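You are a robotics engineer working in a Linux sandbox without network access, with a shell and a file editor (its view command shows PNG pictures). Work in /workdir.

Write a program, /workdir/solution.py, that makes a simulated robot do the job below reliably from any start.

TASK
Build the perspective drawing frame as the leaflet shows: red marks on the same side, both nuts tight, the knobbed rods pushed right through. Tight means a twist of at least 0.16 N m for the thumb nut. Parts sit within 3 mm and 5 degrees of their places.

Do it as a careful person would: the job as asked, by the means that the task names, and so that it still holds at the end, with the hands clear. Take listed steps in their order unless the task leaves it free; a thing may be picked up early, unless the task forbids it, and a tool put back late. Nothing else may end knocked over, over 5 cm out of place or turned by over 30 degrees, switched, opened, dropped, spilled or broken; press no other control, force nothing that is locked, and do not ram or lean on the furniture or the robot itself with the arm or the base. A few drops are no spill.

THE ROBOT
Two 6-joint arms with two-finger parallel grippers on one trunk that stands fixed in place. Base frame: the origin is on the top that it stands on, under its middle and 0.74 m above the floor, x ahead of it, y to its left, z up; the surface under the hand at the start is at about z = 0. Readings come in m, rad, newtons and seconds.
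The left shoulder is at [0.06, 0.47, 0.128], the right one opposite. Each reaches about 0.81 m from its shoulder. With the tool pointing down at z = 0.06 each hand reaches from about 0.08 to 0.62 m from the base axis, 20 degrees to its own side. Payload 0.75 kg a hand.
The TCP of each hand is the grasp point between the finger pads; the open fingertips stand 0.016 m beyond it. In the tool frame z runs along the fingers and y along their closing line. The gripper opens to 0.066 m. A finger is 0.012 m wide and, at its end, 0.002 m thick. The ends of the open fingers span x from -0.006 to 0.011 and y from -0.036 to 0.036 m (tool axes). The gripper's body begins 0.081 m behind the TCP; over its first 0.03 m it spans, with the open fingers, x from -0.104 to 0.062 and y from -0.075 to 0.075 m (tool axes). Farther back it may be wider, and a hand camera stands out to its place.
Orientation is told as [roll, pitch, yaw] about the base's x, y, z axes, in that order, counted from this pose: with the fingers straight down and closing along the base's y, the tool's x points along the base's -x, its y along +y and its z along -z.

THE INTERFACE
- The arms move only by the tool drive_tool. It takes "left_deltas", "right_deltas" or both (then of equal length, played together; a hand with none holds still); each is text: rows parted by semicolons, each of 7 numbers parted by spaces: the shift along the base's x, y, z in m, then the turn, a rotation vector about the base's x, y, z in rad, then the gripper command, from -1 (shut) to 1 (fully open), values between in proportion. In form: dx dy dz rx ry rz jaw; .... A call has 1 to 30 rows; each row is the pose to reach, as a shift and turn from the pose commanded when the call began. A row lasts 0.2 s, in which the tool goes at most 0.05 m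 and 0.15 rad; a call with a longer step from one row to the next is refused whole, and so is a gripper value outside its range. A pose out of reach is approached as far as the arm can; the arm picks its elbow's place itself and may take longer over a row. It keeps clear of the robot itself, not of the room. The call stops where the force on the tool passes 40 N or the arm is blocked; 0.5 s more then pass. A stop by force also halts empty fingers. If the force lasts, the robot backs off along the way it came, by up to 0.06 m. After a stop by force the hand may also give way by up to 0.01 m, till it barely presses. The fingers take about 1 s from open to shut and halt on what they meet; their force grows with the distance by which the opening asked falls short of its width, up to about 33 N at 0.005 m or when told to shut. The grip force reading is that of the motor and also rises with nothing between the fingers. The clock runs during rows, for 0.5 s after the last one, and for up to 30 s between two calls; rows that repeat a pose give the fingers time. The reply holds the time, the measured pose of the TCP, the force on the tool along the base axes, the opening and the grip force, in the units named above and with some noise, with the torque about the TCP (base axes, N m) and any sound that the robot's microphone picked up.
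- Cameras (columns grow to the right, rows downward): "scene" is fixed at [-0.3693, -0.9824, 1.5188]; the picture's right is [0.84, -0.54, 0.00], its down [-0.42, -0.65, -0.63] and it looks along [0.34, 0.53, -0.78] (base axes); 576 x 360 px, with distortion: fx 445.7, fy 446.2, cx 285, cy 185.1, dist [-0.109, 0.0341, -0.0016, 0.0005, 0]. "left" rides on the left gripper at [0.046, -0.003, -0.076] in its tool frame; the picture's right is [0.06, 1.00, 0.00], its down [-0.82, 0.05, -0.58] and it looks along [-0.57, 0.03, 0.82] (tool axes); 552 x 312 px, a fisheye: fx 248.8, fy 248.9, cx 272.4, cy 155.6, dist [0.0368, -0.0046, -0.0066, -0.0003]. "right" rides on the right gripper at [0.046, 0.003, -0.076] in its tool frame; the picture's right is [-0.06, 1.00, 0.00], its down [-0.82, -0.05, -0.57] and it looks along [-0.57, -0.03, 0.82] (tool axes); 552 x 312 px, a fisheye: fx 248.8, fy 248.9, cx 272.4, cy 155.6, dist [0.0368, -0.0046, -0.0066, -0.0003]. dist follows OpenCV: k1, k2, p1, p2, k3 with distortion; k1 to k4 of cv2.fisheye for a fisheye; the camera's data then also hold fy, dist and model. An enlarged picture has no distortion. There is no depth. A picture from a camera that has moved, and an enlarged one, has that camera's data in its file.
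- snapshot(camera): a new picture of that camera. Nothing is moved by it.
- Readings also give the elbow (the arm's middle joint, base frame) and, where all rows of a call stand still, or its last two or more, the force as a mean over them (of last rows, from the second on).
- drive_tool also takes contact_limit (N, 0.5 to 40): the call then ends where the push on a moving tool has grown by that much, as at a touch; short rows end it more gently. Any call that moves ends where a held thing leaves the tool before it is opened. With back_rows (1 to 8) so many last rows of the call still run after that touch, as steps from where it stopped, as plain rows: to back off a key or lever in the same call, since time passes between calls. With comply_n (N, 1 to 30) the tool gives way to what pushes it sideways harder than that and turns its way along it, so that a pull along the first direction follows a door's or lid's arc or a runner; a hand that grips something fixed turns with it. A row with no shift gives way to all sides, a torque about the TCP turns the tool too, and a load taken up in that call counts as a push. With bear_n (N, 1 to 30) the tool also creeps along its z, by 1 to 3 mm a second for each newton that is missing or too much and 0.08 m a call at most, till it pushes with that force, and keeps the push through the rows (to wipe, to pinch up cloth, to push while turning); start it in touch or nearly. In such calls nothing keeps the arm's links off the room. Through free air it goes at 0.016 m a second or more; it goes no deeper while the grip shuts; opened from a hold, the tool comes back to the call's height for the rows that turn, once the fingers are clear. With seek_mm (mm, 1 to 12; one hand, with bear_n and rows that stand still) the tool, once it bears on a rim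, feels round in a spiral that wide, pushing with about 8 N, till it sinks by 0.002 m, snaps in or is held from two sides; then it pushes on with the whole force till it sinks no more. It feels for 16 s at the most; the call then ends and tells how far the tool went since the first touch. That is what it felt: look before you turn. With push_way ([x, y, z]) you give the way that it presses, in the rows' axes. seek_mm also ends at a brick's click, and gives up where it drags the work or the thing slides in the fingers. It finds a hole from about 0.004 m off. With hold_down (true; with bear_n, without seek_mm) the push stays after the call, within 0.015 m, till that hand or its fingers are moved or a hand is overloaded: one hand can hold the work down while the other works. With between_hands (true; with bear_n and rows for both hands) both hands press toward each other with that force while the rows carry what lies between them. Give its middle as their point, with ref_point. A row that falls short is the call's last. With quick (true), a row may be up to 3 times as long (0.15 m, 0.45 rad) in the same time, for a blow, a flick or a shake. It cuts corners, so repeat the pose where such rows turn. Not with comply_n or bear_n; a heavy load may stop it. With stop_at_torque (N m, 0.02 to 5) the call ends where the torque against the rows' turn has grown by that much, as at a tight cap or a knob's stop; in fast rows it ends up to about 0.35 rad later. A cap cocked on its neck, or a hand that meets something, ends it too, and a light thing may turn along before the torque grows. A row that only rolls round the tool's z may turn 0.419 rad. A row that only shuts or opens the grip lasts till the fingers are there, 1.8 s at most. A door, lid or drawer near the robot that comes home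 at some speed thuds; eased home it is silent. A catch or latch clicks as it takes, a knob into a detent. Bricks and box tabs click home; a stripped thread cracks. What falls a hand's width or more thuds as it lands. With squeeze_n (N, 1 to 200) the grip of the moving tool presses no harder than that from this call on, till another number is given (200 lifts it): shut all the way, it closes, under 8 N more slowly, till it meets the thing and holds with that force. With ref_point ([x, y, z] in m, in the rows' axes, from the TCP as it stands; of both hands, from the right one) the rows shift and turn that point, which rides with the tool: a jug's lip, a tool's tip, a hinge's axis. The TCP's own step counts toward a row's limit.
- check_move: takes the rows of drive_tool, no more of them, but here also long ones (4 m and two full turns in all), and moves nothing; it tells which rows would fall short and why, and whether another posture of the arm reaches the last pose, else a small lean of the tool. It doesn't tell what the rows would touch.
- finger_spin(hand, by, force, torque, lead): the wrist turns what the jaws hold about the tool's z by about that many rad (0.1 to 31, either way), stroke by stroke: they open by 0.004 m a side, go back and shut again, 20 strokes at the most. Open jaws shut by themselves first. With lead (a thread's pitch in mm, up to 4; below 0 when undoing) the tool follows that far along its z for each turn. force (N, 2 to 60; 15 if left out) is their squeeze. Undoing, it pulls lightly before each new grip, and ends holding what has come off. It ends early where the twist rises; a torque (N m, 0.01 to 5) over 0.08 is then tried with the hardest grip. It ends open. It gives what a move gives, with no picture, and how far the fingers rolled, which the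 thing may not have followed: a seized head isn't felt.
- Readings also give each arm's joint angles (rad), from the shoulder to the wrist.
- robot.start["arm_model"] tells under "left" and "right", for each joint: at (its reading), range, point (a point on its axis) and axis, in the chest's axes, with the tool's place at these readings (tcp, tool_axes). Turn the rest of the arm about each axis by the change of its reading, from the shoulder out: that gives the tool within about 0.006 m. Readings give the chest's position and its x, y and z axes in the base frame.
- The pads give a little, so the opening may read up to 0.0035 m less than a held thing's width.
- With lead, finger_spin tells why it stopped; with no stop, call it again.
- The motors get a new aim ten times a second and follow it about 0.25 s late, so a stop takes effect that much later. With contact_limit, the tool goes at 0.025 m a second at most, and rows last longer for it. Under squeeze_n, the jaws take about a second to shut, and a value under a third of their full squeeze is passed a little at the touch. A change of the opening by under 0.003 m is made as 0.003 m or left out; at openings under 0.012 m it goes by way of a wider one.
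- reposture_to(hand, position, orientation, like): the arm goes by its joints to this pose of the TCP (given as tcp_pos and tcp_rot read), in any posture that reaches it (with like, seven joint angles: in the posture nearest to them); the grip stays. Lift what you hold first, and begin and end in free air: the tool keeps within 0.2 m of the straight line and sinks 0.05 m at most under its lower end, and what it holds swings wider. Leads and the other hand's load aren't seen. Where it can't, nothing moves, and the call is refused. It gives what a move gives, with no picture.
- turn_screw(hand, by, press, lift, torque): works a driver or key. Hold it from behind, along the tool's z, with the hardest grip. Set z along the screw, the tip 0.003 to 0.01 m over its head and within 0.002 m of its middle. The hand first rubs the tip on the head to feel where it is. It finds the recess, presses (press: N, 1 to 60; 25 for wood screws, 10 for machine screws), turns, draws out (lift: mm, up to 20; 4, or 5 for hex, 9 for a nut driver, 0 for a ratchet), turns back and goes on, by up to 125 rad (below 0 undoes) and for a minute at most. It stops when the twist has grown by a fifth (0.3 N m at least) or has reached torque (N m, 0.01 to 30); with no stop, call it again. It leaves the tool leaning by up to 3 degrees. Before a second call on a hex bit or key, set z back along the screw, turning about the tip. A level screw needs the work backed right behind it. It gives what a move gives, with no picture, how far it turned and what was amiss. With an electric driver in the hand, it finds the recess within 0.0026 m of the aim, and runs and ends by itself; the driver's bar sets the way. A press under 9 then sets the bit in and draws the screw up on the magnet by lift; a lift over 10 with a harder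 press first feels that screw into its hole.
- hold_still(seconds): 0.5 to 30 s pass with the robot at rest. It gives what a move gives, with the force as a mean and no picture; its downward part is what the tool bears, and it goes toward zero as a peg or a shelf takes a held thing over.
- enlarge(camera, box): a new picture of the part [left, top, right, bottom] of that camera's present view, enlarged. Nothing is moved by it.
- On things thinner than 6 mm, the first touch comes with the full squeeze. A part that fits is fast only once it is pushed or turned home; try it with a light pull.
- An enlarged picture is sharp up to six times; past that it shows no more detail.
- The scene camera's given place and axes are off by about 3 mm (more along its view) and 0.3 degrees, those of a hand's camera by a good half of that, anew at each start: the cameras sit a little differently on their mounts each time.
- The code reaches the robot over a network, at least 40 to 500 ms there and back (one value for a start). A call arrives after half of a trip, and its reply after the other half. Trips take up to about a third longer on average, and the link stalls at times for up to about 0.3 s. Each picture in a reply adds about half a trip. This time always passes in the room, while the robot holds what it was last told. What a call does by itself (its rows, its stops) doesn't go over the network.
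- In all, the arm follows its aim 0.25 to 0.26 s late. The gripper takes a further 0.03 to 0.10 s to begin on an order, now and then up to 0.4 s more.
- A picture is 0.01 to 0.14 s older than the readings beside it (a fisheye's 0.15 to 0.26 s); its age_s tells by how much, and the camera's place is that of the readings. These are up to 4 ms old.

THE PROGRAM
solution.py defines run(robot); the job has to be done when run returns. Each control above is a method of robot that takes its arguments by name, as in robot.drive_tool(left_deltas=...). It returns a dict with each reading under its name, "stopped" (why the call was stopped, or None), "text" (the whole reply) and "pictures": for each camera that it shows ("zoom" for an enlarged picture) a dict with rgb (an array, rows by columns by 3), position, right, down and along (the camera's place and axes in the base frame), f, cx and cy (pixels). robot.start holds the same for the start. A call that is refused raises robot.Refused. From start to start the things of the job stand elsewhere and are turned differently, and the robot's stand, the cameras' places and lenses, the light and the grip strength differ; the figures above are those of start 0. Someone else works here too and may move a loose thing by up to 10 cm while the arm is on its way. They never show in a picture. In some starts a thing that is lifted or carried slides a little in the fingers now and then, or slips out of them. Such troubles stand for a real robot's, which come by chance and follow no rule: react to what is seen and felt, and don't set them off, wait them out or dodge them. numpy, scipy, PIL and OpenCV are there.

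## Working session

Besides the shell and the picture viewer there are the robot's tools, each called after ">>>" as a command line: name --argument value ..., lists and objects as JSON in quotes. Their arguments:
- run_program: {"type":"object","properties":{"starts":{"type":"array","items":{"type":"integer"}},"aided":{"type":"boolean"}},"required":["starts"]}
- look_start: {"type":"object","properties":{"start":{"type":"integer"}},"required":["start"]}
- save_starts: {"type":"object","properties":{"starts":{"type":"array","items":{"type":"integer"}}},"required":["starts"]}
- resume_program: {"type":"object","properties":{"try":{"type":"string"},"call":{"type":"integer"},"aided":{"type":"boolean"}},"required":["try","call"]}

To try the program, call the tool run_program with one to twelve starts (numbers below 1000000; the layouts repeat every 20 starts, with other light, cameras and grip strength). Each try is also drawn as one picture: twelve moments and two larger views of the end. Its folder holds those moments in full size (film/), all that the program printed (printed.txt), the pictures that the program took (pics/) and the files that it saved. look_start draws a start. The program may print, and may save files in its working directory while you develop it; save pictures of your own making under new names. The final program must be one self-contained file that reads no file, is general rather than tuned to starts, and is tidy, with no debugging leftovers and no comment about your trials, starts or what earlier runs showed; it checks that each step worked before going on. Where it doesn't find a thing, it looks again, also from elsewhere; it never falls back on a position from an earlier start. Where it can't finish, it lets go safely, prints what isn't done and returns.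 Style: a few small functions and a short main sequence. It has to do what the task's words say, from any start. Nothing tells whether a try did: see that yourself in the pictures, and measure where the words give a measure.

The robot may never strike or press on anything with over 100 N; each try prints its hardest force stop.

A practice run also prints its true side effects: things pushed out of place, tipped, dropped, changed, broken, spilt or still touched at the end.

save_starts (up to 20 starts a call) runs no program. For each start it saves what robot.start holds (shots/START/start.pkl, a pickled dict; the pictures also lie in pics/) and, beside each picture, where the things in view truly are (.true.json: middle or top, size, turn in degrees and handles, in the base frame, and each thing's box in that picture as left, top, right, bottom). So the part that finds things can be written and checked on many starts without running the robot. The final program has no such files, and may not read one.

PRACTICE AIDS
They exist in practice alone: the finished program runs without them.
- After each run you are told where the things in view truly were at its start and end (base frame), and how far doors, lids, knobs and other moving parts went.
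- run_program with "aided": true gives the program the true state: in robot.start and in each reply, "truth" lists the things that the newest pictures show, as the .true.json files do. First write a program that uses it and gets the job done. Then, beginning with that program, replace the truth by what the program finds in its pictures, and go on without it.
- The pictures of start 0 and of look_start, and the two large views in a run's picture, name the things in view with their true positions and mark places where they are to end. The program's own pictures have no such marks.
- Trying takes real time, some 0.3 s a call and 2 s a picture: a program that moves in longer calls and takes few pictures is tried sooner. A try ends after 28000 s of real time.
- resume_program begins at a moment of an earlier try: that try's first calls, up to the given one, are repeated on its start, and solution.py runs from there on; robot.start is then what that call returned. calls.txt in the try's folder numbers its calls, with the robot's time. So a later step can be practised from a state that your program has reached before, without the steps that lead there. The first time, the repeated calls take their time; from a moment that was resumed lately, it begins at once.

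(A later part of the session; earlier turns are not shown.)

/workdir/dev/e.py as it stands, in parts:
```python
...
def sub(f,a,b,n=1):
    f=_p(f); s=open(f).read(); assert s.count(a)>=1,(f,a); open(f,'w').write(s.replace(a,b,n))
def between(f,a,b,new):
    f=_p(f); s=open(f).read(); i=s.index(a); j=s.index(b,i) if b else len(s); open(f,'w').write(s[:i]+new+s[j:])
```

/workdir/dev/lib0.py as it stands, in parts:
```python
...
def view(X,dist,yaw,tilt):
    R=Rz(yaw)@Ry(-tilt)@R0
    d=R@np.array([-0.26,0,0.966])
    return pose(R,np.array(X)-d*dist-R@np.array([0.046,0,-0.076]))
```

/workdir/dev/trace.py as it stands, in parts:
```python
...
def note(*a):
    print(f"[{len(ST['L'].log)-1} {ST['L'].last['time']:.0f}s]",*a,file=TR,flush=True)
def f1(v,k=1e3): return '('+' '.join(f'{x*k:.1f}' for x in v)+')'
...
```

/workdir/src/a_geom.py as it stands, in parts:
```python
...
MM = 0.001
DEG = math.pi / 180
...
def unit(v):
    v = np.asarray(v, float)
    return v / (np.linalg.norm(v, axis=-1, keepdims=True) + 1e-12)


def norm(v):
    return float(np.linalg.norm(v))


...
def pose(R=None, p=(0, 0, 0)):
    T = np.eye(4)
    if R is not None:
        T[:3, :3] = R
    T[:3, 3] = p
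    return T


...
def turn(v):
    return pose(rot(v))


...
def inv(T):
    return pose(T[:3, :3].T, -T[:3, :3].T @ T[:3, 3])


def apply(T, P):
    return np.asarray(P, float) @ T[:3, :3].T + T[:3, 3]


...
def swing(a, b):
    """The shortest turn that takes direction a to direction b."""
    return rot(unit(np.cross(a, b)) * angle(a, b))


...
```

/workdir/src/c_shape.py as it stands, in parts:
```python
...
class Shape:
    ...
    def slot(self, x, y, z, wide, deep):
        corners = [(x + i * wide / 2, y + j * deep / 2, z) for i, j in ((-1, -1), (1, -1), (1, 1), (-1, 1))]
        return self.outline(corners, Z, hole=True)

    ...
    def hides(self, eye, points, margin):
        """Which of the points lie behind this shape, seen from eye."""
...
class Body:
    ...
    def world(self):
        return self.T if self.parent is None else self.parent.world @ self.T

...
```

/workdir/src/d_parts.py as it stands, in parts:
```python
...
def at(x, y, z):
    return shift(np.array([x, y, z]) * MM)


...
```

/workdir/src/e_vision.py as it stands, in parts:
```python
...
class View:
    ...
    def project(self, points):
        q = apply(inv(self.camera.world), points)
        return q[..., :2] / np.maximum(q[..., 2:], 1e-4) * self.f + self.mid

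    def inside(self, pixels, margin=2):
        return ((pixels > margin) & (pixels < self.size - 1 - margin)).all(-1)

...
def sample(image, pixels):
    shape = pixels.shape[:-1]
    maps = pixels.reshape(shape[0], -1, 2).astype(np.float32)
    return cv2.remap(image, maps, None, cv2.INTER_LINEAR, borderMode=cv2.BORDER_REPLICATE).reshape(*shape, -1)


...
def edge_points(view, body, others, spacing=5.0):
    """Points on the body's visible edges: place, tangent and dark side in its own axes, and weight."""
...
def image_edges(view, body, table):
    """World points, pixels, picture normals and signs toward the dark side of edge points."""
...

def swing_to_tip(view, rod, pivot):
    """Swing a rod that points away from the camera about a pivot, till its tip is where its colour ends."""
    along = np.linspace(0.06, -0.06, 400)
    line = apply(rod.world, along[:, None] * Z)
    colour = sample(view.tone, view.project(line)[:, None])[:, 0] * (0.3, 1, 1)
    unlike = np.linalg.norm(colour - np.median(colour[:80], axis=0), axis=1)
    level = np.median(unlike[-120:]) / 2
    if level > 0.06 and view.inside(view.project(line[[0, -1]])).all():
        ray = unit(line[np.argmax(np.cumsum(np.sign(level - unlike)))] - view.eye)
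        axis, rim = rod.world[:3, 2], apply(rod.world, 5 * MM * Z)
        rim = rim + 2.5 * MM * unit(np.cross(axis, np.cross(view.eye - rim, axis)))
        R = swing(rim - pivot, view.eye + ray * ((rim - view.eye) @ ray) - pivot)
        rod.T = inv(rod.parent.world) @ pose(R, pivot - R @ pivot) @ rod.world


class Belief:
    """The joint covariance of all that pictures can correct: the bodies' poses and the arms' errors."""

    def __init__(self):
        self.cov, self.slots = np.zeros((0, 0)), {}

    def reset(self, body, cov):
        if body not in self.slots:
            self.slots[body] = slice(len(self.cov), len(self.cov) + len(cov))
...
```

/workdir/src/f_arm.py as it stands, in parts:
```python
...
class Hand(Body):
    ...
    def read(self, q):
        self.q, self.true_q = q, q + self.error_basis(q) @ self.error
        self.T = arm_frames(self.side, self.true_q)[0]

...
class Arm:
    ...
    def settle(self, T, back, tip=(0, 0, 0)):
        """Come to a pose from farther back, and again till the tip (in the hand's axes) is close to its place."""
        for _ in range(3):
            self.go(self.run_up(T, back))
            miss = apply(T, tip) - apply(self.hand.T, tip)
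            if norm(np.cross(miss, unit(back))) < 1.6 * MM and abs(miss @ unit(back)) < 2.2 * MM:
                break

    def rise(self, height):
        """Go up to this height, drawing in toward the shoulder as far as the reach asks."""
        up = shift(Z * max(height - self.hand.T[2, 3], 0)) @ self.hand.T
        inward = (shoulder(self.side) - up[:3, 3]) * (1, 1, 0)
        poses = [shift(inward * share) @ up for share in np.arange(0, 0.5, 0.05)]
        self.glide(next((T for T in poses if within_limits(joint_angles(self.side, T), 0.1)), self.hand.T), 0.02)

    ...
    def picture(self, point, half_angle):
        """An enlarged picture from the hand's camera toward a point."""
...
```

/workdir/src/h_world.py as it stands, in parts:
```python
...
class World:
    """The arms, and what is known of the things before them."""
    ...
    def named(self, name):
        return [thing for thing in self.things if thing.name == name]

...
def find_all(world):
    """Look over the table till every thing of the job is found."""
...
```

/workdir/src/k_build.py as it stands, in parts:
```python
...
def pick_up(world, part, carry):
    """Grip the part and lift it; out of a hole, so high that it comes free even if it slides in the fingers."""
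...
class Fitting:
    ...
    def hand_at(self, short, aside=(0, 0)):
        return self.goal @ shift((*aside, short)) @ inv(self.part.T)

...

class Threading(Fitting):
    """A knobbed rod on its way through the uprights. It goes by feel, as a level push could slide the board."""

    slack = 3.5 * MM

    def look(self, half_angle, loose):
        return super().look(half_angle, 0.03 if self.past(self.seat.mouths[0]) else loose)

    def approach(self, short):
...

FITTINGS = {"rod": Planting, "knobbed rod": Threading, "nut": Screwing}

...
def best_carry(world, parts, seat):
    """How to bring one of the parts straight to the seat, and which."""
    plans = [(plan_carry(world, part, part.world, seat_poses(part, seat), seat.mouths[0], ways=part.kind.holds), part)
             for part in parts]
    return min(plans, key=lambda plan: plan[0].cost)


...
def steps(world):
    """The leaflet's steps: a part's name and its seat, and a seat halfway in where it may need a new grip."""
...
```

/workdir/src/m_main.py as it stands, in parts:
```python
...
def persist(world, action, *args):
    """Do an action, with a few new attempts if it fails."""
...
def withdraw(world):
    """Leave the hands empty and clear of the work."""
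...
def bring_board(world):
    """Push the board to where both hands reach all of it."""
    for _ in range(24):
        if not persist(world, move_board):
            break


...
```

View /tmp/m.png

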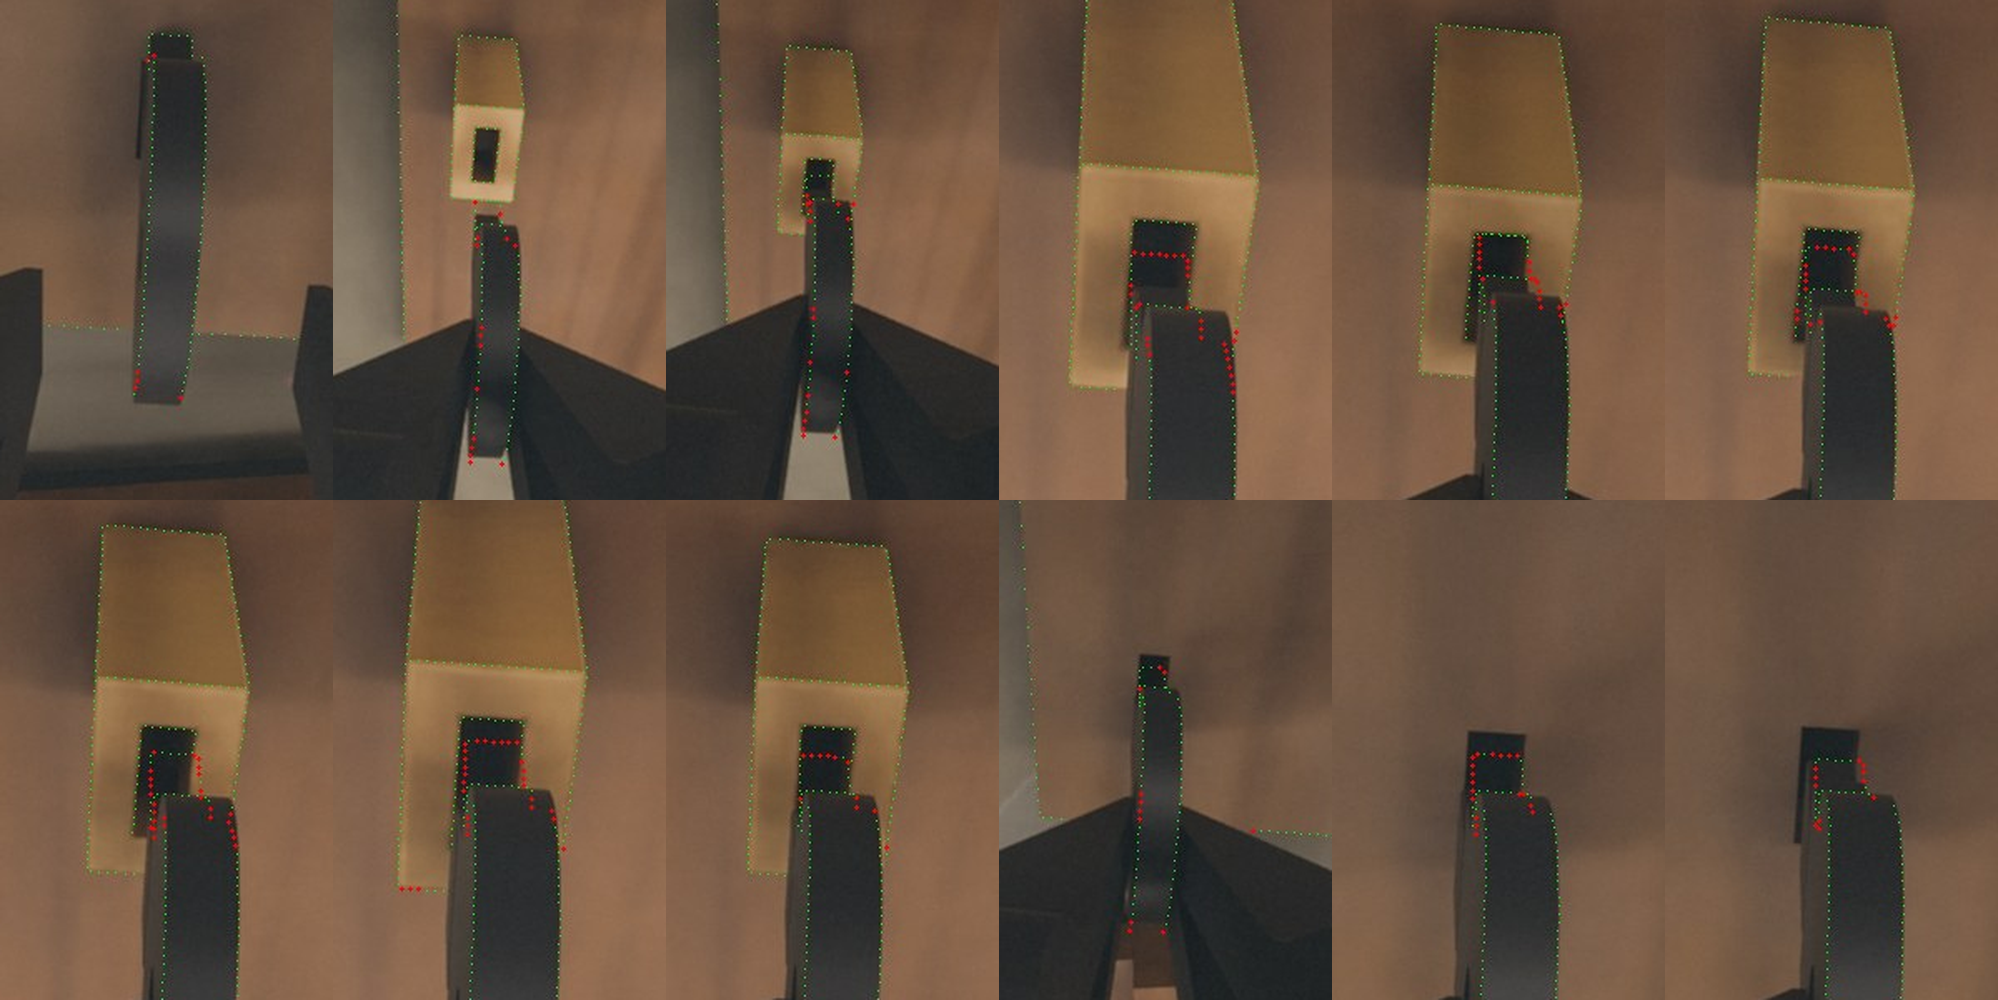

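```bash
cd /workdir; ls dev; cat dev/rs.py dev/trace.py dev/mk.sh; ls runs/052_start452/pics | sed -n '400,410p'; ls runs/052_start445/*.b64
```

```text
b1.py
b2.py
b3.py
base.py
bo.sh
cover.py
d1.py
db.py
db1.py
db2.py
db3.py
db4.py
db5.py
db6.py
db7.py
db8.py
db9.py
dd.sh
dg.py
di.py
dj.py
dk.py
dl.py
dr.py
draw.py
e.py
explore.py
fb.py
fb2.py
fr.py
fr2.py
fr3.py
fr4.py
fr5.py
inject.py
j1.py
k1.py
k2.py
k3.py
lay.py
lf.py
lib0.py
log.py
ly.py
ly2.py
m1.py
m2.py
m3.py
m4.py
mk.sh
mock.py
mont.py
moves.py
mv.py
n1.py
nn.py
nt.py
nt2.py
nt3.py
nuts.py
nx.py
ov.sh
p1.py
par.sh
pb.py
ph.py
pl.py
pl2.py
q0.py
q1.py
q2.py
q3.py
rec.py
rs.py
s1.py
sb.py
sb2.py
sb3.py
sheet.py
slips.py
sum.sh
sv.py
sy.sh
syn.py
t1.py
t2.py
tr.sh
trace.py
tru.py
tru2.py
tw.py
unused.py
util.py
v1.py
v2.py
views.py
x1.py
x2.py
x3.py
x4.py
x5.py
x6.py
x7.py
zone.py
zone2.py
zone3.py
"""rs.py run:state ... [scripts]: build a solution that resumes at those states"""
import sys,glob,subprocess,os
os.chdir('/workdir'); S={}
for a in sys.argv[1:]:
    if ':' in a:
        run,n=a.split(':'); d=glob.glob(f'runs/{run}*')[0]
        t=[float(l.split()[1]) for l in open(d+'/calls.txt') if l.split()[0]==n][0]; S[t]=open(f'{d}/state{int(n):04d}.b64').read(); print(os.path.basename(d),n,t)
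open('/tmp/state.py','w').write(f'STATE={S!r}\n')
subprocess.run(['dev/mk.sh','dev/trace.py','/tmp/state.py']+[a for a in sys.argv[1:] if ':' not in a])

# ---- development tracing
import traceback, os
TR=open('trace.txt','w'); ST=dict(n=0,L=None,view=None,drawn=[],t0=time.process_time())
def note(*a):
    print(f"[{len(ST['L'].log)-1} {ST['L'].last['time']:.0f}s]",*a,file=TR,flush=True)
def f1(v,k=1e3): return '('+' '.join(f'{x*k:.1f}' for x in v)+')'
def d6(d): return f1(d[:3])+f1(d[3:],1/DEG)
def overlay():
    v=ST['view']
    if v is None: return
    im=np.ascontiguousarray((255*(v.rgb[...,::-1]/255)**0.75).astype(np.uint8))
    for px,good in ST['drawn']:
        for p,g in zip(px,good): cv2.circle(im,(int(round(p[0])),int(round(p[1]))),0 if g else 1,(0,255,0) if g else (0,0,255),-1)
    cv2.putText(im,str(v.call),(4,18),0,0.6,(0,255,255),2); cv2.imwrite(f'o{v.call:04d}.jpg',im,[1,88]); ST['view']=None; ST['drawn']=[]
_pic=Arm.picture
def pic_(self,point,half):
    overlay(); v=_pic(self,point,half); v.call=len(ST['L'].log)-1; ST['view']=v; return v
Arm.picture=pic_
_fs=Fit.search
def fs_(self,*a):
    r=_fs(self,*a); self.result=inv(self.view.camera.world)@self.body.world; return r
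Fit.search=fs_
Arm.force=property(lambda s:np.array(s.reply[s.side+'_force'],float))
_bfit=Belief.fit
def bfit_(self,view,body,others,least):
    before=inv(view.camera.world)@body.world; f=_bfit(self,view,body,others,least)
    c=body.shape.skin.mean(0); d=np.r_[view.camera.world[:3,:3]@(apply(f.result,c)-apply(before,c)),view.camera.world[:3,:3]@gap(before,f.result)[3:]]
    if f.seen>0 or view is ST['view']: note(f'   fit@{view.call} {body.name} {f.share:.2f}x{f.seen:.0f} moved {d6(d)}','' if f.share>=least else 'REJECTED')
    if view is ST['view']:
        b=Body('b',body.shape,view.camera.world@f.result); t=edge_points(view,b,[o for o in others if o is not body])
        if len(t):
            _,px,n,dk=image_edges(view,b,t); off,w=nearest_edges(edge_strength(view,px,n,dk,2),1.2); ST['drawn'].append((px,(w>0)&(np.abs(off)<1.5)))
    return f
Belief.fit=bfit_
Fitting.off=property(lambda s:apply(inv(s.goal)@s.part.world,s.tip)-s.tip)
_res=Arm.resume
def res_(self):
    a=self.reply; _res(self); note('   resume',self.side[0],d6(gap(read_pose(a,self.side),read_pose(self.reply,self.side))),'REFUSED' if a is self.reply else '','OUT OF REACH' if 'out of reach' in a['text'] else '')
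Arm.resume=res_
_lsq=least_squares
def least_squares(*a,**k):
    r=_lsq(*a,**k)
    if norm(r.fun)>0.001: note('   limit',f1(r.fun[:3]),f1(r.fun[3:],20/DEG),r.active_mask)
    return r
_follow=Arm.follow
def follow_(self,joints,push=None,**o):
    r=_follow(self,joints,push,**o); T=arm_frames(self.side,joints[-1])[0]
    note(f'   {self.side[0]} n{len(joints)} to {f1(T[:3,3])} miss {d6(gap(T,self.hand.T))} F{f1(self.force,1)} op {self.opening*1e3:.1f}','sag('+' '.join(f'{v*1e3:.0f}' for v in self.sag)+')' if push is None else 'push',r or ''); return r
Arm.follow=follow_
def traced(owner,name,show=lambda *a,**k:'',after=lambda r,*a,**k:None):
    f=getattr(owner,name) if owner else globals()[name]
    def g(*a,**k):
        s=show(*a,**k)
        if s is not None: note(name,s)
        try: r=f(*a,**k)
        except Trouble as e: note('TROUBLE in',name,e); raise
        s=after(r,*a,**k)
        if s is not None: note(name,'->',s)
        return r
    setattr(owner,name,g) if owner else globals().__setitem__(name,g)
def where(t): return f'{t.name} {f1(t.middle)} yaw {yaw_of(t.world)/DEG:.1f} z {f1(t.world[:3,2],1)}'
def tilt_(h): return round(math.copysign(angle(h.pose[:3,2],-Z),-h.pose[2,0])/DEG)
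traced(None,'fetch',lambda w,p,c:f'{where(p)} by {c.arm.side} tilt {tilt_(c.hold)} w {c.hold.width*1e3:.0f} cost {c.cost:.1f} cpu {time.process_time()-ST["t0"]:.0f}',lambda r,w,p,c:f'opening {c.arm.opening*1e3:.1f}')
traced(None,'put_down',lambda w,a,g:f1(g[:3,3]))
traced(None,'push_board',lambda w,b,s:f'{s.side} {f1(s.track[0][:2])} {s.track[0][2]/DEG:.0f} to {f1(s.track[-1][:2])} {s.track[-1][2]/DEG:.0f} at {f1(s.spot[:3,3])} pusher {[np.allclose(p,s.pusher) for p in PUSHERS].index(True)} cpu {time.process_time()-ST["t0"]:.0f}',lambda r,w,b,s:f'{f1(b.T[:2,3])} {yaw_of(b.T)/DEG:.0f}')
traced(None,'install',lambda w,n,*a,**k:dump(w) or '===== '+n,lambda r,*a,**k:'done')
traced(Search,'finds',lambda *a,**k:None,lambda r,s,*a,**k:where(s.thing) if r else f'{s.thing.name} NOT FOUND')
traced(None,'recover',lambda w,keep:f'keep={keep}')
traced(None,'bring_board',lambda w:dump(w) or '=====')
traced(None,'true_up',lambda w:dump(w) or '=====')
traced(None,'push_home',lambda w,p,*a:p.name)
traced(Search,'stays',lambda *a:None,lambda r,s:None if r else s.thing.name+' GONE')
traced(Fitting,'enter',lambda f,*a:None,lambda r,f,m:f'{m*1e3:.0f} {r} {f1(f.off)}')
traced(Fitting,'wiggle',lambda f,*a:f'{a} at {f1(f.off)}')
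traced(Fitting,'press_home',lambda f,*a:None,lambda r,f:f'{r} {f1(f.off)}')
_stt=swing_to_tip
def swing_to_tip(view,rod,pivot):
    a=rod.world; _stt(view,rod,pivot); note('   tip swung',f1(rod.world[:3,3]-a[:3,3]))
for C in (Fitting,Threading): traced(C,'peck',lambda f,*a:None,lambda r,f,m,a:f'{f.part.name} aside {f1(a)} {r} {f1(f.off)}')
traced(Threading,'press_home',lambda f,*a:None,lambda r,f:f'{r} {f1(f.off)}')
traced(Fitting,'back_out',lambda f:f1(f.off))
traced(Fitting,'look',lambda *a:None,lambda r,f,*a:f'{r} off {f1(f.off)}{f1(gap(np.eye(4),inv(f.goal)@f.part.world)[3:],1/DEG)}')
traced(Screwing,'tighten',lambda f:None,lambda r,f:f'{r:.2f} height {f.height*1e3:.1f} '+('TOO HIGH' if f.height>2.5*MM else ''))
traced(Screwing,'peck',lambda f,*a:None,lambda r,f,m,a:f'nut {r} level {(f.stud_end-arm_frames(f.arm.side,f.arm.hand.q)[0][2,3])*1e3:.1f}')
traced(Arm,'feel',lambda *a:None,lambda r,a,*k:f'{r} {f1(a.force,1)}')
traced(Search,'candidates',lambda *a:None,lambda r,s,*a:f'{s.thing.name} {[(round(f[0]), f1(f[2][:3, 3])) for f in r[:5]]}')
traced(None,'inspect',lambda w:None,lambda r,w:'INSPECT '+' '.join(f'{p.name[:3]}{f1(apply(p.T, p.shape.skin.mean(0)) - apply(p.seat.pose, p.shape.skin.mean(0)))}' for p in w.things if p.built))
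import io, base64, zlib, sys
class _P(pickle.Pickler):
    def persistent_id(s,o):
        if o is ST['L']: return ('robot',)
        if isinstance(o,type) and o.__name__ in globals() and globals()[o.__name__] is o: return ('class',o.__name__)
        if isinstance(o,Kind): return ('kind',next(n for n,k in KINDS.items() if k is o))
        if isinstance(o,Shape): return ('shape',next((n for n,k in KINDS.items() if k.shape is o),None))
        if isinstance(o,dict) and 'pictures' in o: return ('reply',)
class _U(pickle.Unpickler):
    def persistent_load(s,p):
        return {'robot':lambda:ST['L'],'class':lambda:globals()[p[1]],'kind':lambda:KINDS[p[1]],'shape':lambda:KINDS[p[1]].shape if p[1] else robot_shape(),'reply':lambda:ST['L'].start}[p[0]]()
def dump(w):
    if ST['L'].log[-1][0]!='drive_tool': w.arms[0].grip(w.arms[0].jaw)
    b=io.BytesIO(); _P(b).dump((w,LENS_DATA,ST['L'].base+len(ST['L'].log)-1)); open(f"state{ST['L'].base+len(ST['L'].log)-1:04d}.b64",'wb').write(base64.b64encode(zlib.compress(b.getvalue())))
STATE=None
def old_state(w):
    w.in_work=getattr(w,'in_work',None)
    for a in w.arms: a.sag_doubt=getattr(a,'sag_doubt',1.0)
    for step in itertools.islice(steps(w),sum(t.__dict__.get('built',0) for t in w.things)):
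        min((t for t in w.named(step[0]) if t.__dict__.get('built')),key=lambda t:norm(t.T[:3,3]-step[1].pose[:3,3])).seat=step[1]
def main(L): _run(L)
def resumed(w):
    for step in itertools.islice(steps(w),sum(t.built for t in w.things),None): persist(w,install,*step)
    persist(w,true_up); withdraw(w)
_run=run
def run(robot):
    global LENS_DATA
    L=ST['L']=Log(robot); L.base=0
    try:
        if STATE:
            w,LENS_DATA,L.base=_U(io.BytesIO(zlib.decompress(base64.b64decode(STATE[min(STATE,key=lambda t:abs(t-robot.start['time']))])))).load()
            L.start={**robot.start,'pictures':{k:{**v,'rgb':np.zeros((312,552,3))} for k,v in LENS_DATA.items()}}; [setattr(t,'seat',t.__dict__.get('seat')) for t in w.things]; old_state(w); w.now()
            try: resumed(w)
            except Trouble as t: print('Not done:',t)
        else:
            LENS_DATA={s:{k:v for k,v in robot.start['pictures'][s].items() if k!='rgb'} for s in SIDE}; main(L)
    except Exception: traceback.print_exc(); traceback.print_exc(file=TR)
    finally: overlay(); L.save(); note('cpu',time.process_time()-ST['t0']); TR.close()
#!/bin/bash
cd /workdir; cat src/[a-y]_*.py dev/log.py "$@" > solution.py; python3 -m py_compile solution.py
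463_zoom.png
465_zoom.json
465_zoom.png
467_zoom.json
467_zoom.png
470_zoom.json
470_zoom.png
472_zoom.json
472_zoom.png
475_zoom.json
475_zoom.png
runs/052_start445/state0039.b64
runs/052_start445/state0063.b64
runs/052_start445/state0091.b64
runs/052_start445/state0113.b64
runs/052_start445/state0137.b64
runs/052_start445/state0160.b64
runs/052_start445/state0182.b64
runs/052_start445/state0206.b64
runs/052_start445/state0307.b64
runs/052_start445/state0425.b64
runs/052_start445/state0497.b64
runs/052_start445/state0564.b64
runs/052_start445/state0586.b64
runs/052_start445/state0654.b64
runs/052_start445/state0763.b64
runs/052_start445/state0786.b64
```

```bash
cd /workdir; sed -n '/^def holds/,/^# Where the stand/p' src/d_parts.py; cat src/l_check.py; sed -n '/^def sightings/,/^class Fit/p' src/e_vision.py
```

```text
def holds(places, widths, tilts, pad=np.eye(4)):
    """Ways to grip a part from above with a point of the pads.

    Places and tilts come with their costs. The widths go evenly round the part; a tilt brings the camera nearer to
    its foot.
    """
    return [Hold(at(*place) @ spin @ turn(-Y * tilt * DEG) @ pose(DOWN) @ inv(pad), width * MM, cost + tilt_cost,
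                 16 * MM - pad[2, 3])
            for place, cost in places.items() for spin, width in zip(spins(len(widths)), widths) if width
            for tilt, tilt_cost in tilts.items()]


TILTS = {0: 0, 8: 0.1, 16: 0.5, 24: 1.5, 32: 3, -8: 1}
ACROSS = {-45: 7.5, -60: 7.5, -75: 7, -90: 7}
ANYHOW = {60: 8, 90: 7, 120: 8, -60: 8, -90: 7, -120: 8}
PINCH, KNOB, SHAFT, SHORT = at(3.9, 0, 13.6), at(3.5, 0, 10), at(3, 0, 8), at(2, 0, 7)
KINDS = {
    "board": Kind(board_shape()),
    "leaflet": Kind(leaflet_shape()),
    "stand": Kind(stand_shape()),
    "rest": Kind(rest_shape()),
    "upright": Kind(
        upright_shape(), spins(2), [lying(11), lying(13, 90)],
        holds({(0, 0, 97): 0, (0, 0, 70): 0.5}, [26, 22] * 2, TILTS) + holds({(0, 0, 100): 0}, [26, 22] * 2, ACROSS),
        holds({(0, 0, 25): 2, (0, 0, 60): 1, (0, 0, 100): 2}, [26, 22] * 2, ANYHOW, SHORT)),
    "rod": Kind(
        rod_shape(), spins(16), [lying(2.5)],
        holds({(0, 0, 135): 0, (0, 0, 110): 0.5}, [5] * 16, TILTS)
        + holds({(0, 0, 140): 0, (0, 0, 120): 0.5}, [5] * 2, ACROSS, PINCH),
        holds({(0, 0, z): 1 + abs(z - 79) / 25 for z in (29, 54, 79, 104, 129)}, [5] * 2, ANYHOW, PINCH)),
    "rail": Kind(
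        rail_shape(), spins(1), [np.eye(4)],
        holds({(x, 0, 21): abs(x) / 20 for x in range(-60, 61, 20)}, [34, 0] * 2,
              {0: 0, 12: 0.5, -12: 0.5, 24: 1.5, -24: 1.5})),
    "nut": Kind(
        nut_shape(), spins(16), [np.eye(4), lying(11.7)],
        holds({(0, 0, 22): 0}, [24] * 16, {0: 0}),
        holds({(0, 0, 22): 0}, [24] * 16, {15: 1, 30: 2})
        + holds({(0, 0, 12): 7}, [24] * 16, dict.fromkeys((45, -45, 90, -90, 135, -135), 0), at(3.9, 0, 10))),
    "knobbed rod": Kind(
        knobbed_shape(), spins(4), [lying(5)],
        holds({(0, 0, 222.5): 0}, [15] * 4, {-38: 0.5, -45: 0, -53: 0.3, -60: 1}, KNOB)
        + holds({(0, 0, 150): 0, (0, 0, 180): 0}, [5] * 4, {-70: 0, -80: 0.5, -90: 1}, SHAFT),
        holds({(0, 0, 90): 2, (0, 0, 150): 1, (0, 0, 195): 2}, [5] * 4, ANYHOW, PINCH)),
    "post": Kind(
        post_shape(), spins(2), [at(0, 0, 14), lying(11), lying(8, 90)],
        holds({(0, 0, 33): 0}, [16, 22] * 2, TILTS | ACROSS | {45: 5, 60: 6}, SHORT),
        holds({(0, 0, 22): 1}, [16, 22] * 2, ANYHOW | {135: 9, -135: 9}, SHORT)),
    "peep sight": Kind(
        peep_shape(), spins(2), [lying(2.5, 90)],
        holds({(0, 0, 50): 0}, [5, 0] * 2, TILTS | {0: 1.5, 8: 1}) + holds({(0, 0, 46): 4}, [0, 36] * 2, TILTS)
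        + holds({(0, 0, 43): 7}, [5, 0] * 2, dict.fromkeys((45, -45, 70, -70), 0), at(3.9, 0, 9))
        + holds({(0, 0, 40): 0}, [0, 36] * 2, {45: 8, 60: 7.5} | ACROSS, PINCH),
        holds({(0, 0, 40): 1}, [0, 36] * 2, ANYHOW, PINCH)),
}

# Further poses in which a part may come to rest after a fall, and the parts' colours as tones() gives them.
LANDINGS = {
    "upright": [at(0, 0, 24)],
    "rod": [at(0, 0, 6)],
    "peep sight": [at(0, 0, 14), at(0, 0, 5.7) @ turn(Y * 72 * DEG), at(0, 0, 5) @ turn(Y * 52 * DEG)],
    "nut": [at(0, 0, 17) @ pose(DOWN), at(0, 0, 5.6) @ turn(Y * 55 * DEG)],
}
BEECH, BRASS, STEEL, BLACK = (4.85, 0.57, 0.47), (4.8, 0.5, 0.7), (5.1, 0.05, 0.03), (3.85, 0.05, 0.03)
COLOURS = {"upright": BEECH, "rail": BEECH, "post": BEECH, "rod": BRASS, "knobbed rod": BRASS, "nut": STEEL,
           "peep sight": BLACK}

# Where the stand and the rest hold their parts, in their own axes.


# ---------------------------------------------------------------- checking the work

ASTRAY = {"upright": spread((0.2, 0.2, 0.3), (1, 0.2, 1)), "rod": spread(0.2, (1, 1, 0)),
          "rail": spread((0.3, 2, 0.2), (1, 0, 0.3)), "nut": spread((0.2, 0.2, 1), 0),
          "knobbed rod": spread((0.2, 1, 3), (0.2, 0, 0)), "post": spread((0.2, 0.2, 2), 0.5),
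          "peep sight": spread((0.2, 0.2, 2), 1)}
# Points to look at, and the sides to look from, in the board's axes.
INSPECTION = (((100, 65, 110), (0.12, -0.7, 0.7)), ((-80, 65, 115), (-0.5, -0.55, 0.65)),
              ((0, -75, 55), (0.6, 0.2, 0.75)))
MOVABLE, TOLERANCE = ("knobbed rod", "post", "peep sight", "rail"), 1.8 * MM


def stray(part):
    """How far a part that is built in stands from its place."""
    middle = part.shape.skin.mean(0)
    return norm(apply(part.T, middle) - apply(part.seat.pose, middle))


def inspect(world):
    """Look the frame over; gives the parts that are off their places."""
    board, parts = world.named("board")[0], [thing for thing in world.things if thing.built]
    for part in parts:
        world.belief.loosen(part, ASTRAY[part.name])
    for point, (x, y, z) in INSPECTION:
        sides = [board.T[:3, :3] @ side for side in ((x, y, z), (x, -y, z))]
        view = world.look_from(apply(board.T, np.multiply(point, MM)), sides, 0.2, 0.6)
        world.belief.loosen(board, spread((1, 1, 0), (0, 0, 0.4)))
        for thing in [board] + parts:
            world.fit(view, thing)
    return [part for part in parts if part.name in MOVABLE and stray(part) > TOLERANCE]


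def true_up(world):
    """Press home what has shifted since it was built in; the rail comes last, as it sets the frame upright."""
    for _ in range(4):
        strays = inspect(world)
        if not strays:
            return
        for part in sorted(strays, key=lambda part: part.name == "rail"):
            push_home(world, part, part.seat)
    raise Trouble("not in place: " + ", ".join(part.name for part in strays))
def sightings(view, shape, colour, rest, covers, area, yaws, count=3):
    """The likeliest poses, with scores, at which the shape rests in an area of the table."""
    edges = template(shape, rest)
    points = edges[:, 0]
    radius = np.linalg.norm(points[:, :2], axis=1).max()
    pixel = (view.eye[2] - points[:, 2].mean()) / view.f
    blurs = (20, 14, 8) if radius > 60 * pixel else (8, 5, 3)
    scale, rng = np.array([1, 1, 1 / radius]) * pixel, np.random.default_rng(0)
    step = 0.8 * blurs[0] * scale
    grid = np.mgrid[area[0][0]:area[1][0]:step[0], area[0][1]:area[1][1]:step[1]].reshape(2, -1).T
    grid = grid[view.inside(view.project(np.c_[grid, np.full(len(grid), points[:, 2].mean())]), -0.3 * radius / pixel)]
    grid = grid[~covers.hides(view.eye, np.c_[grid, np.full(len(grid), points[:, 2].min() + 2 * MM)], 0)]
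    spots = np.array([np.c_[grid, np.full(len(grid), yaw)] for yaw in np.arange(*yaws, step[2])]).reshape(-1, 3)
    if not len(spots):
        return []
    for blur in blurs + blurs[-1:]:
        maps = open_maps(view, blur, covers, colour)
        scores = edge_scores(view, maps, edges[::3 if blur == blurs[0] else 1], spots)
        best = best_apart(spots, scores, 1.2 * blur * scale, 100)
        spots = np.repeat(best, 30, 0)
        spots += rng.normal(size=spots.shape) * 0.35 * blur * scale * (np.arange(len(spots)) % 30 > 0)[:, None]
    best = best_apart(best, edge_scores(view, maps, edges, best), np.array([0.4 * radius, 0.4 * radius, 0.8]), count)
    return [(score, flat(*spot) @ rest) for score, spot in zip(edge_scores(view, maps, edges, best), best)]


# ---------------------------------------------------------------- fitting a shape to a picture

def spread(shift_mm, turn_deg):
    """A pose covariance from the spreads along and about a body's own axes."""
    return np.diag(np.maximum(np.r_[np.broadcast_to(shift_mm, 3) * MM, np.broadcast_to(turn_deg, 3) * DEG], 1e-5) ** 2)


class Fit:
```

```bash
cd /workdir; sed -n '1,103p' src/a_geom.py | grep -n "def apply" -A8; grep -n "def hides" -A22 src/c_shape.py; cat > /tmp/ed.py <<'EOF'
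exec(open('/workdir/dev/e.py').read())
between('e_vision.py','def swing_to_tip(view, rod, pivot):','class Belief:','''def colour_end(view, line):
    """The index of the point at which the picture loses the colour that a line starts with; None if that is unclear."""
    pixels = view.project(line)
    colour = sample(view.tone, pixels[:, None])[:, 0] * (0.3, 1, 1)
    unlike = np.linalg.norm(colour - np.median(colour[:len(line) // 5], axis=0), axis=1)
    level = np.median(unlike[len(line) * 7 // 10:]) / 2
    return np.argmax(np.cumsum(np.sign(level - unlike))) if level > 0.06 and view.inside(pixels).all() else None


def swing_to_tip(view, rod, pivot):
    """Swing a rod that points away from the camera about a pivot, till its tip is where its colour ends."""
    line = apply(rod.world, np.linspace(0.06 * Z, -0.06 * Z, 400))
    end = colour_end(view, line)
    if end is not None:
        ray = unit(line[end] - view.eye)
        axis, rim = rod.world[:3, 2], apply(rod.world, 5 * MM * Z)
        rim = rim + 2.5 * MM * unit(np.cross(axis, np.cross(view.eye - rim, axis)))
        R = swing(rim - pivot, view.eye + ray * ((rim - view.eye) @ ray) - pivot)
        rod.T = inv(rod.parent.world) @ pose(R, pivot - R @ pivot) @ rod.world


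def swing_to_stem(view, peep):
    """Swing a peep sight that is seen edge-on about the middle of its disc, till its stem ends with its colour."""
    eye, hub = apply(inv(peep.world), view.eye), at(0, 0, 40)
    side = np.sign(eye[0])
    corner = side * 6 * MM * X
    if eye[2] > abs(eye[0]) > 3 * abs(eye[1]) and not peep.shape.hides(eye, corner[None], -1 * MM):
        swings = [hub @ turn(Y * side * by) @ inv(hub) for by in np.linspace(0.35, -0.4, 400)]
        end = colour_end(view, np.array([apply(peep.world @ S, corner) for S in swings]))
        if end is not None:
            peep.T = peep.T @ swings[end]


''')
sub('k_build.py','''class Threading(Fitting):''','''class Slotting(Fitting):
    """The peep sight on its way into a slot. Its stem is last looked at beside the slot, which is just as black."""

    def line_up(self, mouth, careful):
        super().line_up(mouth, careful)
        self.arm.settle(self.hand_at(mouth + 0.005, (0, 7 * MM)), self.axis * 0.009)
        swing_to_stem(self.arm.picture(self.entrance, 0.3), self.part)


class Threading(Fitting):''')
sub('k_build.py','''FITTINGS = {"rod": Planting, "knobbed rod": Threading, "nut": Screwing}''','''FITTINGS = {"rod": Planting, "knobbed rod": Threading, "nut": Screwing, "peep sight": Slotting}''')
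EOF
cat dev/e.py; python3 /tmp/ed.py; diff -r keep/src_052 src | head -90
```

```text
72:def apply(T, P):
73-    return np.asarray(P, float) @ T[:3, :3].T + T[:3, 3]
74-
75-
76-def wrap(a):
77-    return (a + math.pi) % (2 * math.pi) - math.pi
78-
79-
80-def yaw_of(T):
95:    def hides(self, eye, points, margin):
96-        """Which of the points lie behind this shape, seen from eye."""
97-        hidden = np.zeros(len(points), bool)
98-        rays = points - eye
99-        for planes in self.solids:
100-            start = planes[:, :3] @ eye + planes[:, 3] - margin
101-            if start.max() < 0:
102-                continue
103-            rate = rays @ planes[:, :3].T
104-            rate[np.abs(rate) < 1e-12] = 1e-12
105-            t = -start / rate
106-            enter = np.where(rate < 0, t, 0).max(1)
107-            leave = np.where(rate > 0, t, 1).min(1)
108-            hidden |= np.maximum(enter, 0) < np.minimum(leave, 1)
109-        return hidden
110-
111-    @functools.cached_property
112-    def bounds(self):
113-        return np.array([[f(points, 0) for points in self.corners] for f in (np.min, np.max)])
114-
115-    def distance(self, points, cap):
116-        """About how far the nearest of the points is from the solids, up to cap; below zero inside."""
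117-        lo, hi = self.bounds[0] - cap, self.bounds[1] + cap
import re
def _p(f): return f if '/' in f else f'/workdir/src/{f}.py'
def sub(f,a,b,n=1):
    f=_p(f); s=open(f).read(); assert s.count(a)>=1,(f,a); open(f,'w').write(s.replace(a,b,n))
def between(f,a,b,new):
    f=_p(f); s=open(f).read(); i=s.index(a); j=s.index(b,i) if b else len(s); open(f,'w').write(s[:i]+new+s[j:])Traceback (most recent call last):
  File "/tmp/ed.py", line 2, in <module>
    between('e_vision.py','def swing_to_tip(view, rod, pivot):','class Belief:','''def colour_end(view, line):
    ~~~~~~~^^^^^^^^^^^^^^^^^^^^^^^^^^^^^^^^^^^^^^^^^^^^^^^^^^^^^^^^^^^^^^^^^^^^^^^^^^^^^^^^^^^^^^^^^^^^^^^^^^^
        """The index of the point at which the picture loses the colour that a line starts with; None if that is unclear."""
        ^^^^^^^^^^^^^^^^^^^^^^^^^^^^^^^^^^^^^^^^^^^^^^^^^^^^^^^^^^^^^^^^^^^^^^^^^^^^^^^^^^^^^^^^^^^^^^^^^^^^^^^^^^^^^^^^^^^^
    ...<30 lines>...
    
    
    ''')
    ^^^^
  File "<string>", line 6, in between
FileNotFoundError: [Errno 2] No such file or directory: '/workdir/src/e_vision.py.py'
```

```bash
cd /workdir; sed -i "s/'e_vision.py'/'e_vision'/; s/'k_build.py'/'k_build'/; s/peep.shape.hides(eye, corner\[None\]/peep.shape.hides(eye * (1, 0, 1), corner[None]/" /tmp/ed.py; python3 /tmp/ed.py; diff -r keep/src_052 src | grep -c .; awk 'length>120' src/*.py
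cat > dev/pp.py <<'EOF'

# ---- dev: only the post and the peep sight, several times, with the peep's swing spoilt
_sts=swing_to_stem
def swing_to_stem(view,peep):
    a=peep.world; _sts(view,peep); note('   stem swung',f1(apply(inv(a),peep.world[:3,3])))
    t=edge_points(view,peep,[])
    if len(t):
        _,px,n,dk=image_edges(view,peep,t); ST['drawn'].append((px,np.ones(len(px),bool)))
def main(L):
    w=World(L); find_all(w); bring_board(w); st=list(steps(w))
    persist(w,install,*st[-2])
    peep=w.named('peep sight')[0]; rng=np.random.default_rng(int(abs(L.start['left_tcp_pos'][0])*1e5))
    for k in range(4):
        carry,_=best_carry(w,[peep],st[-1][1])
        if carry.arm is None: persist(w,install,*st[-1]); continue
        pick_up(w,peep,carry); carry.arm.rise(0.16)
        a=[0,rng.uniform(3,8),-rng.uniform(3,8),rng.uniform(-8,8)][k]; hub=at(0,0,50)
        note('SPOIL',round(a,1)); peep.T=peep.T@hub@turn(Y*a*DEG)@inv(hub)
        persist(w,install,*st[-1]); peep.seat=None
    withdraw(w)
EOF
dev/mk.sh dev/trace.py dev/pp.py
```

```text
52
```

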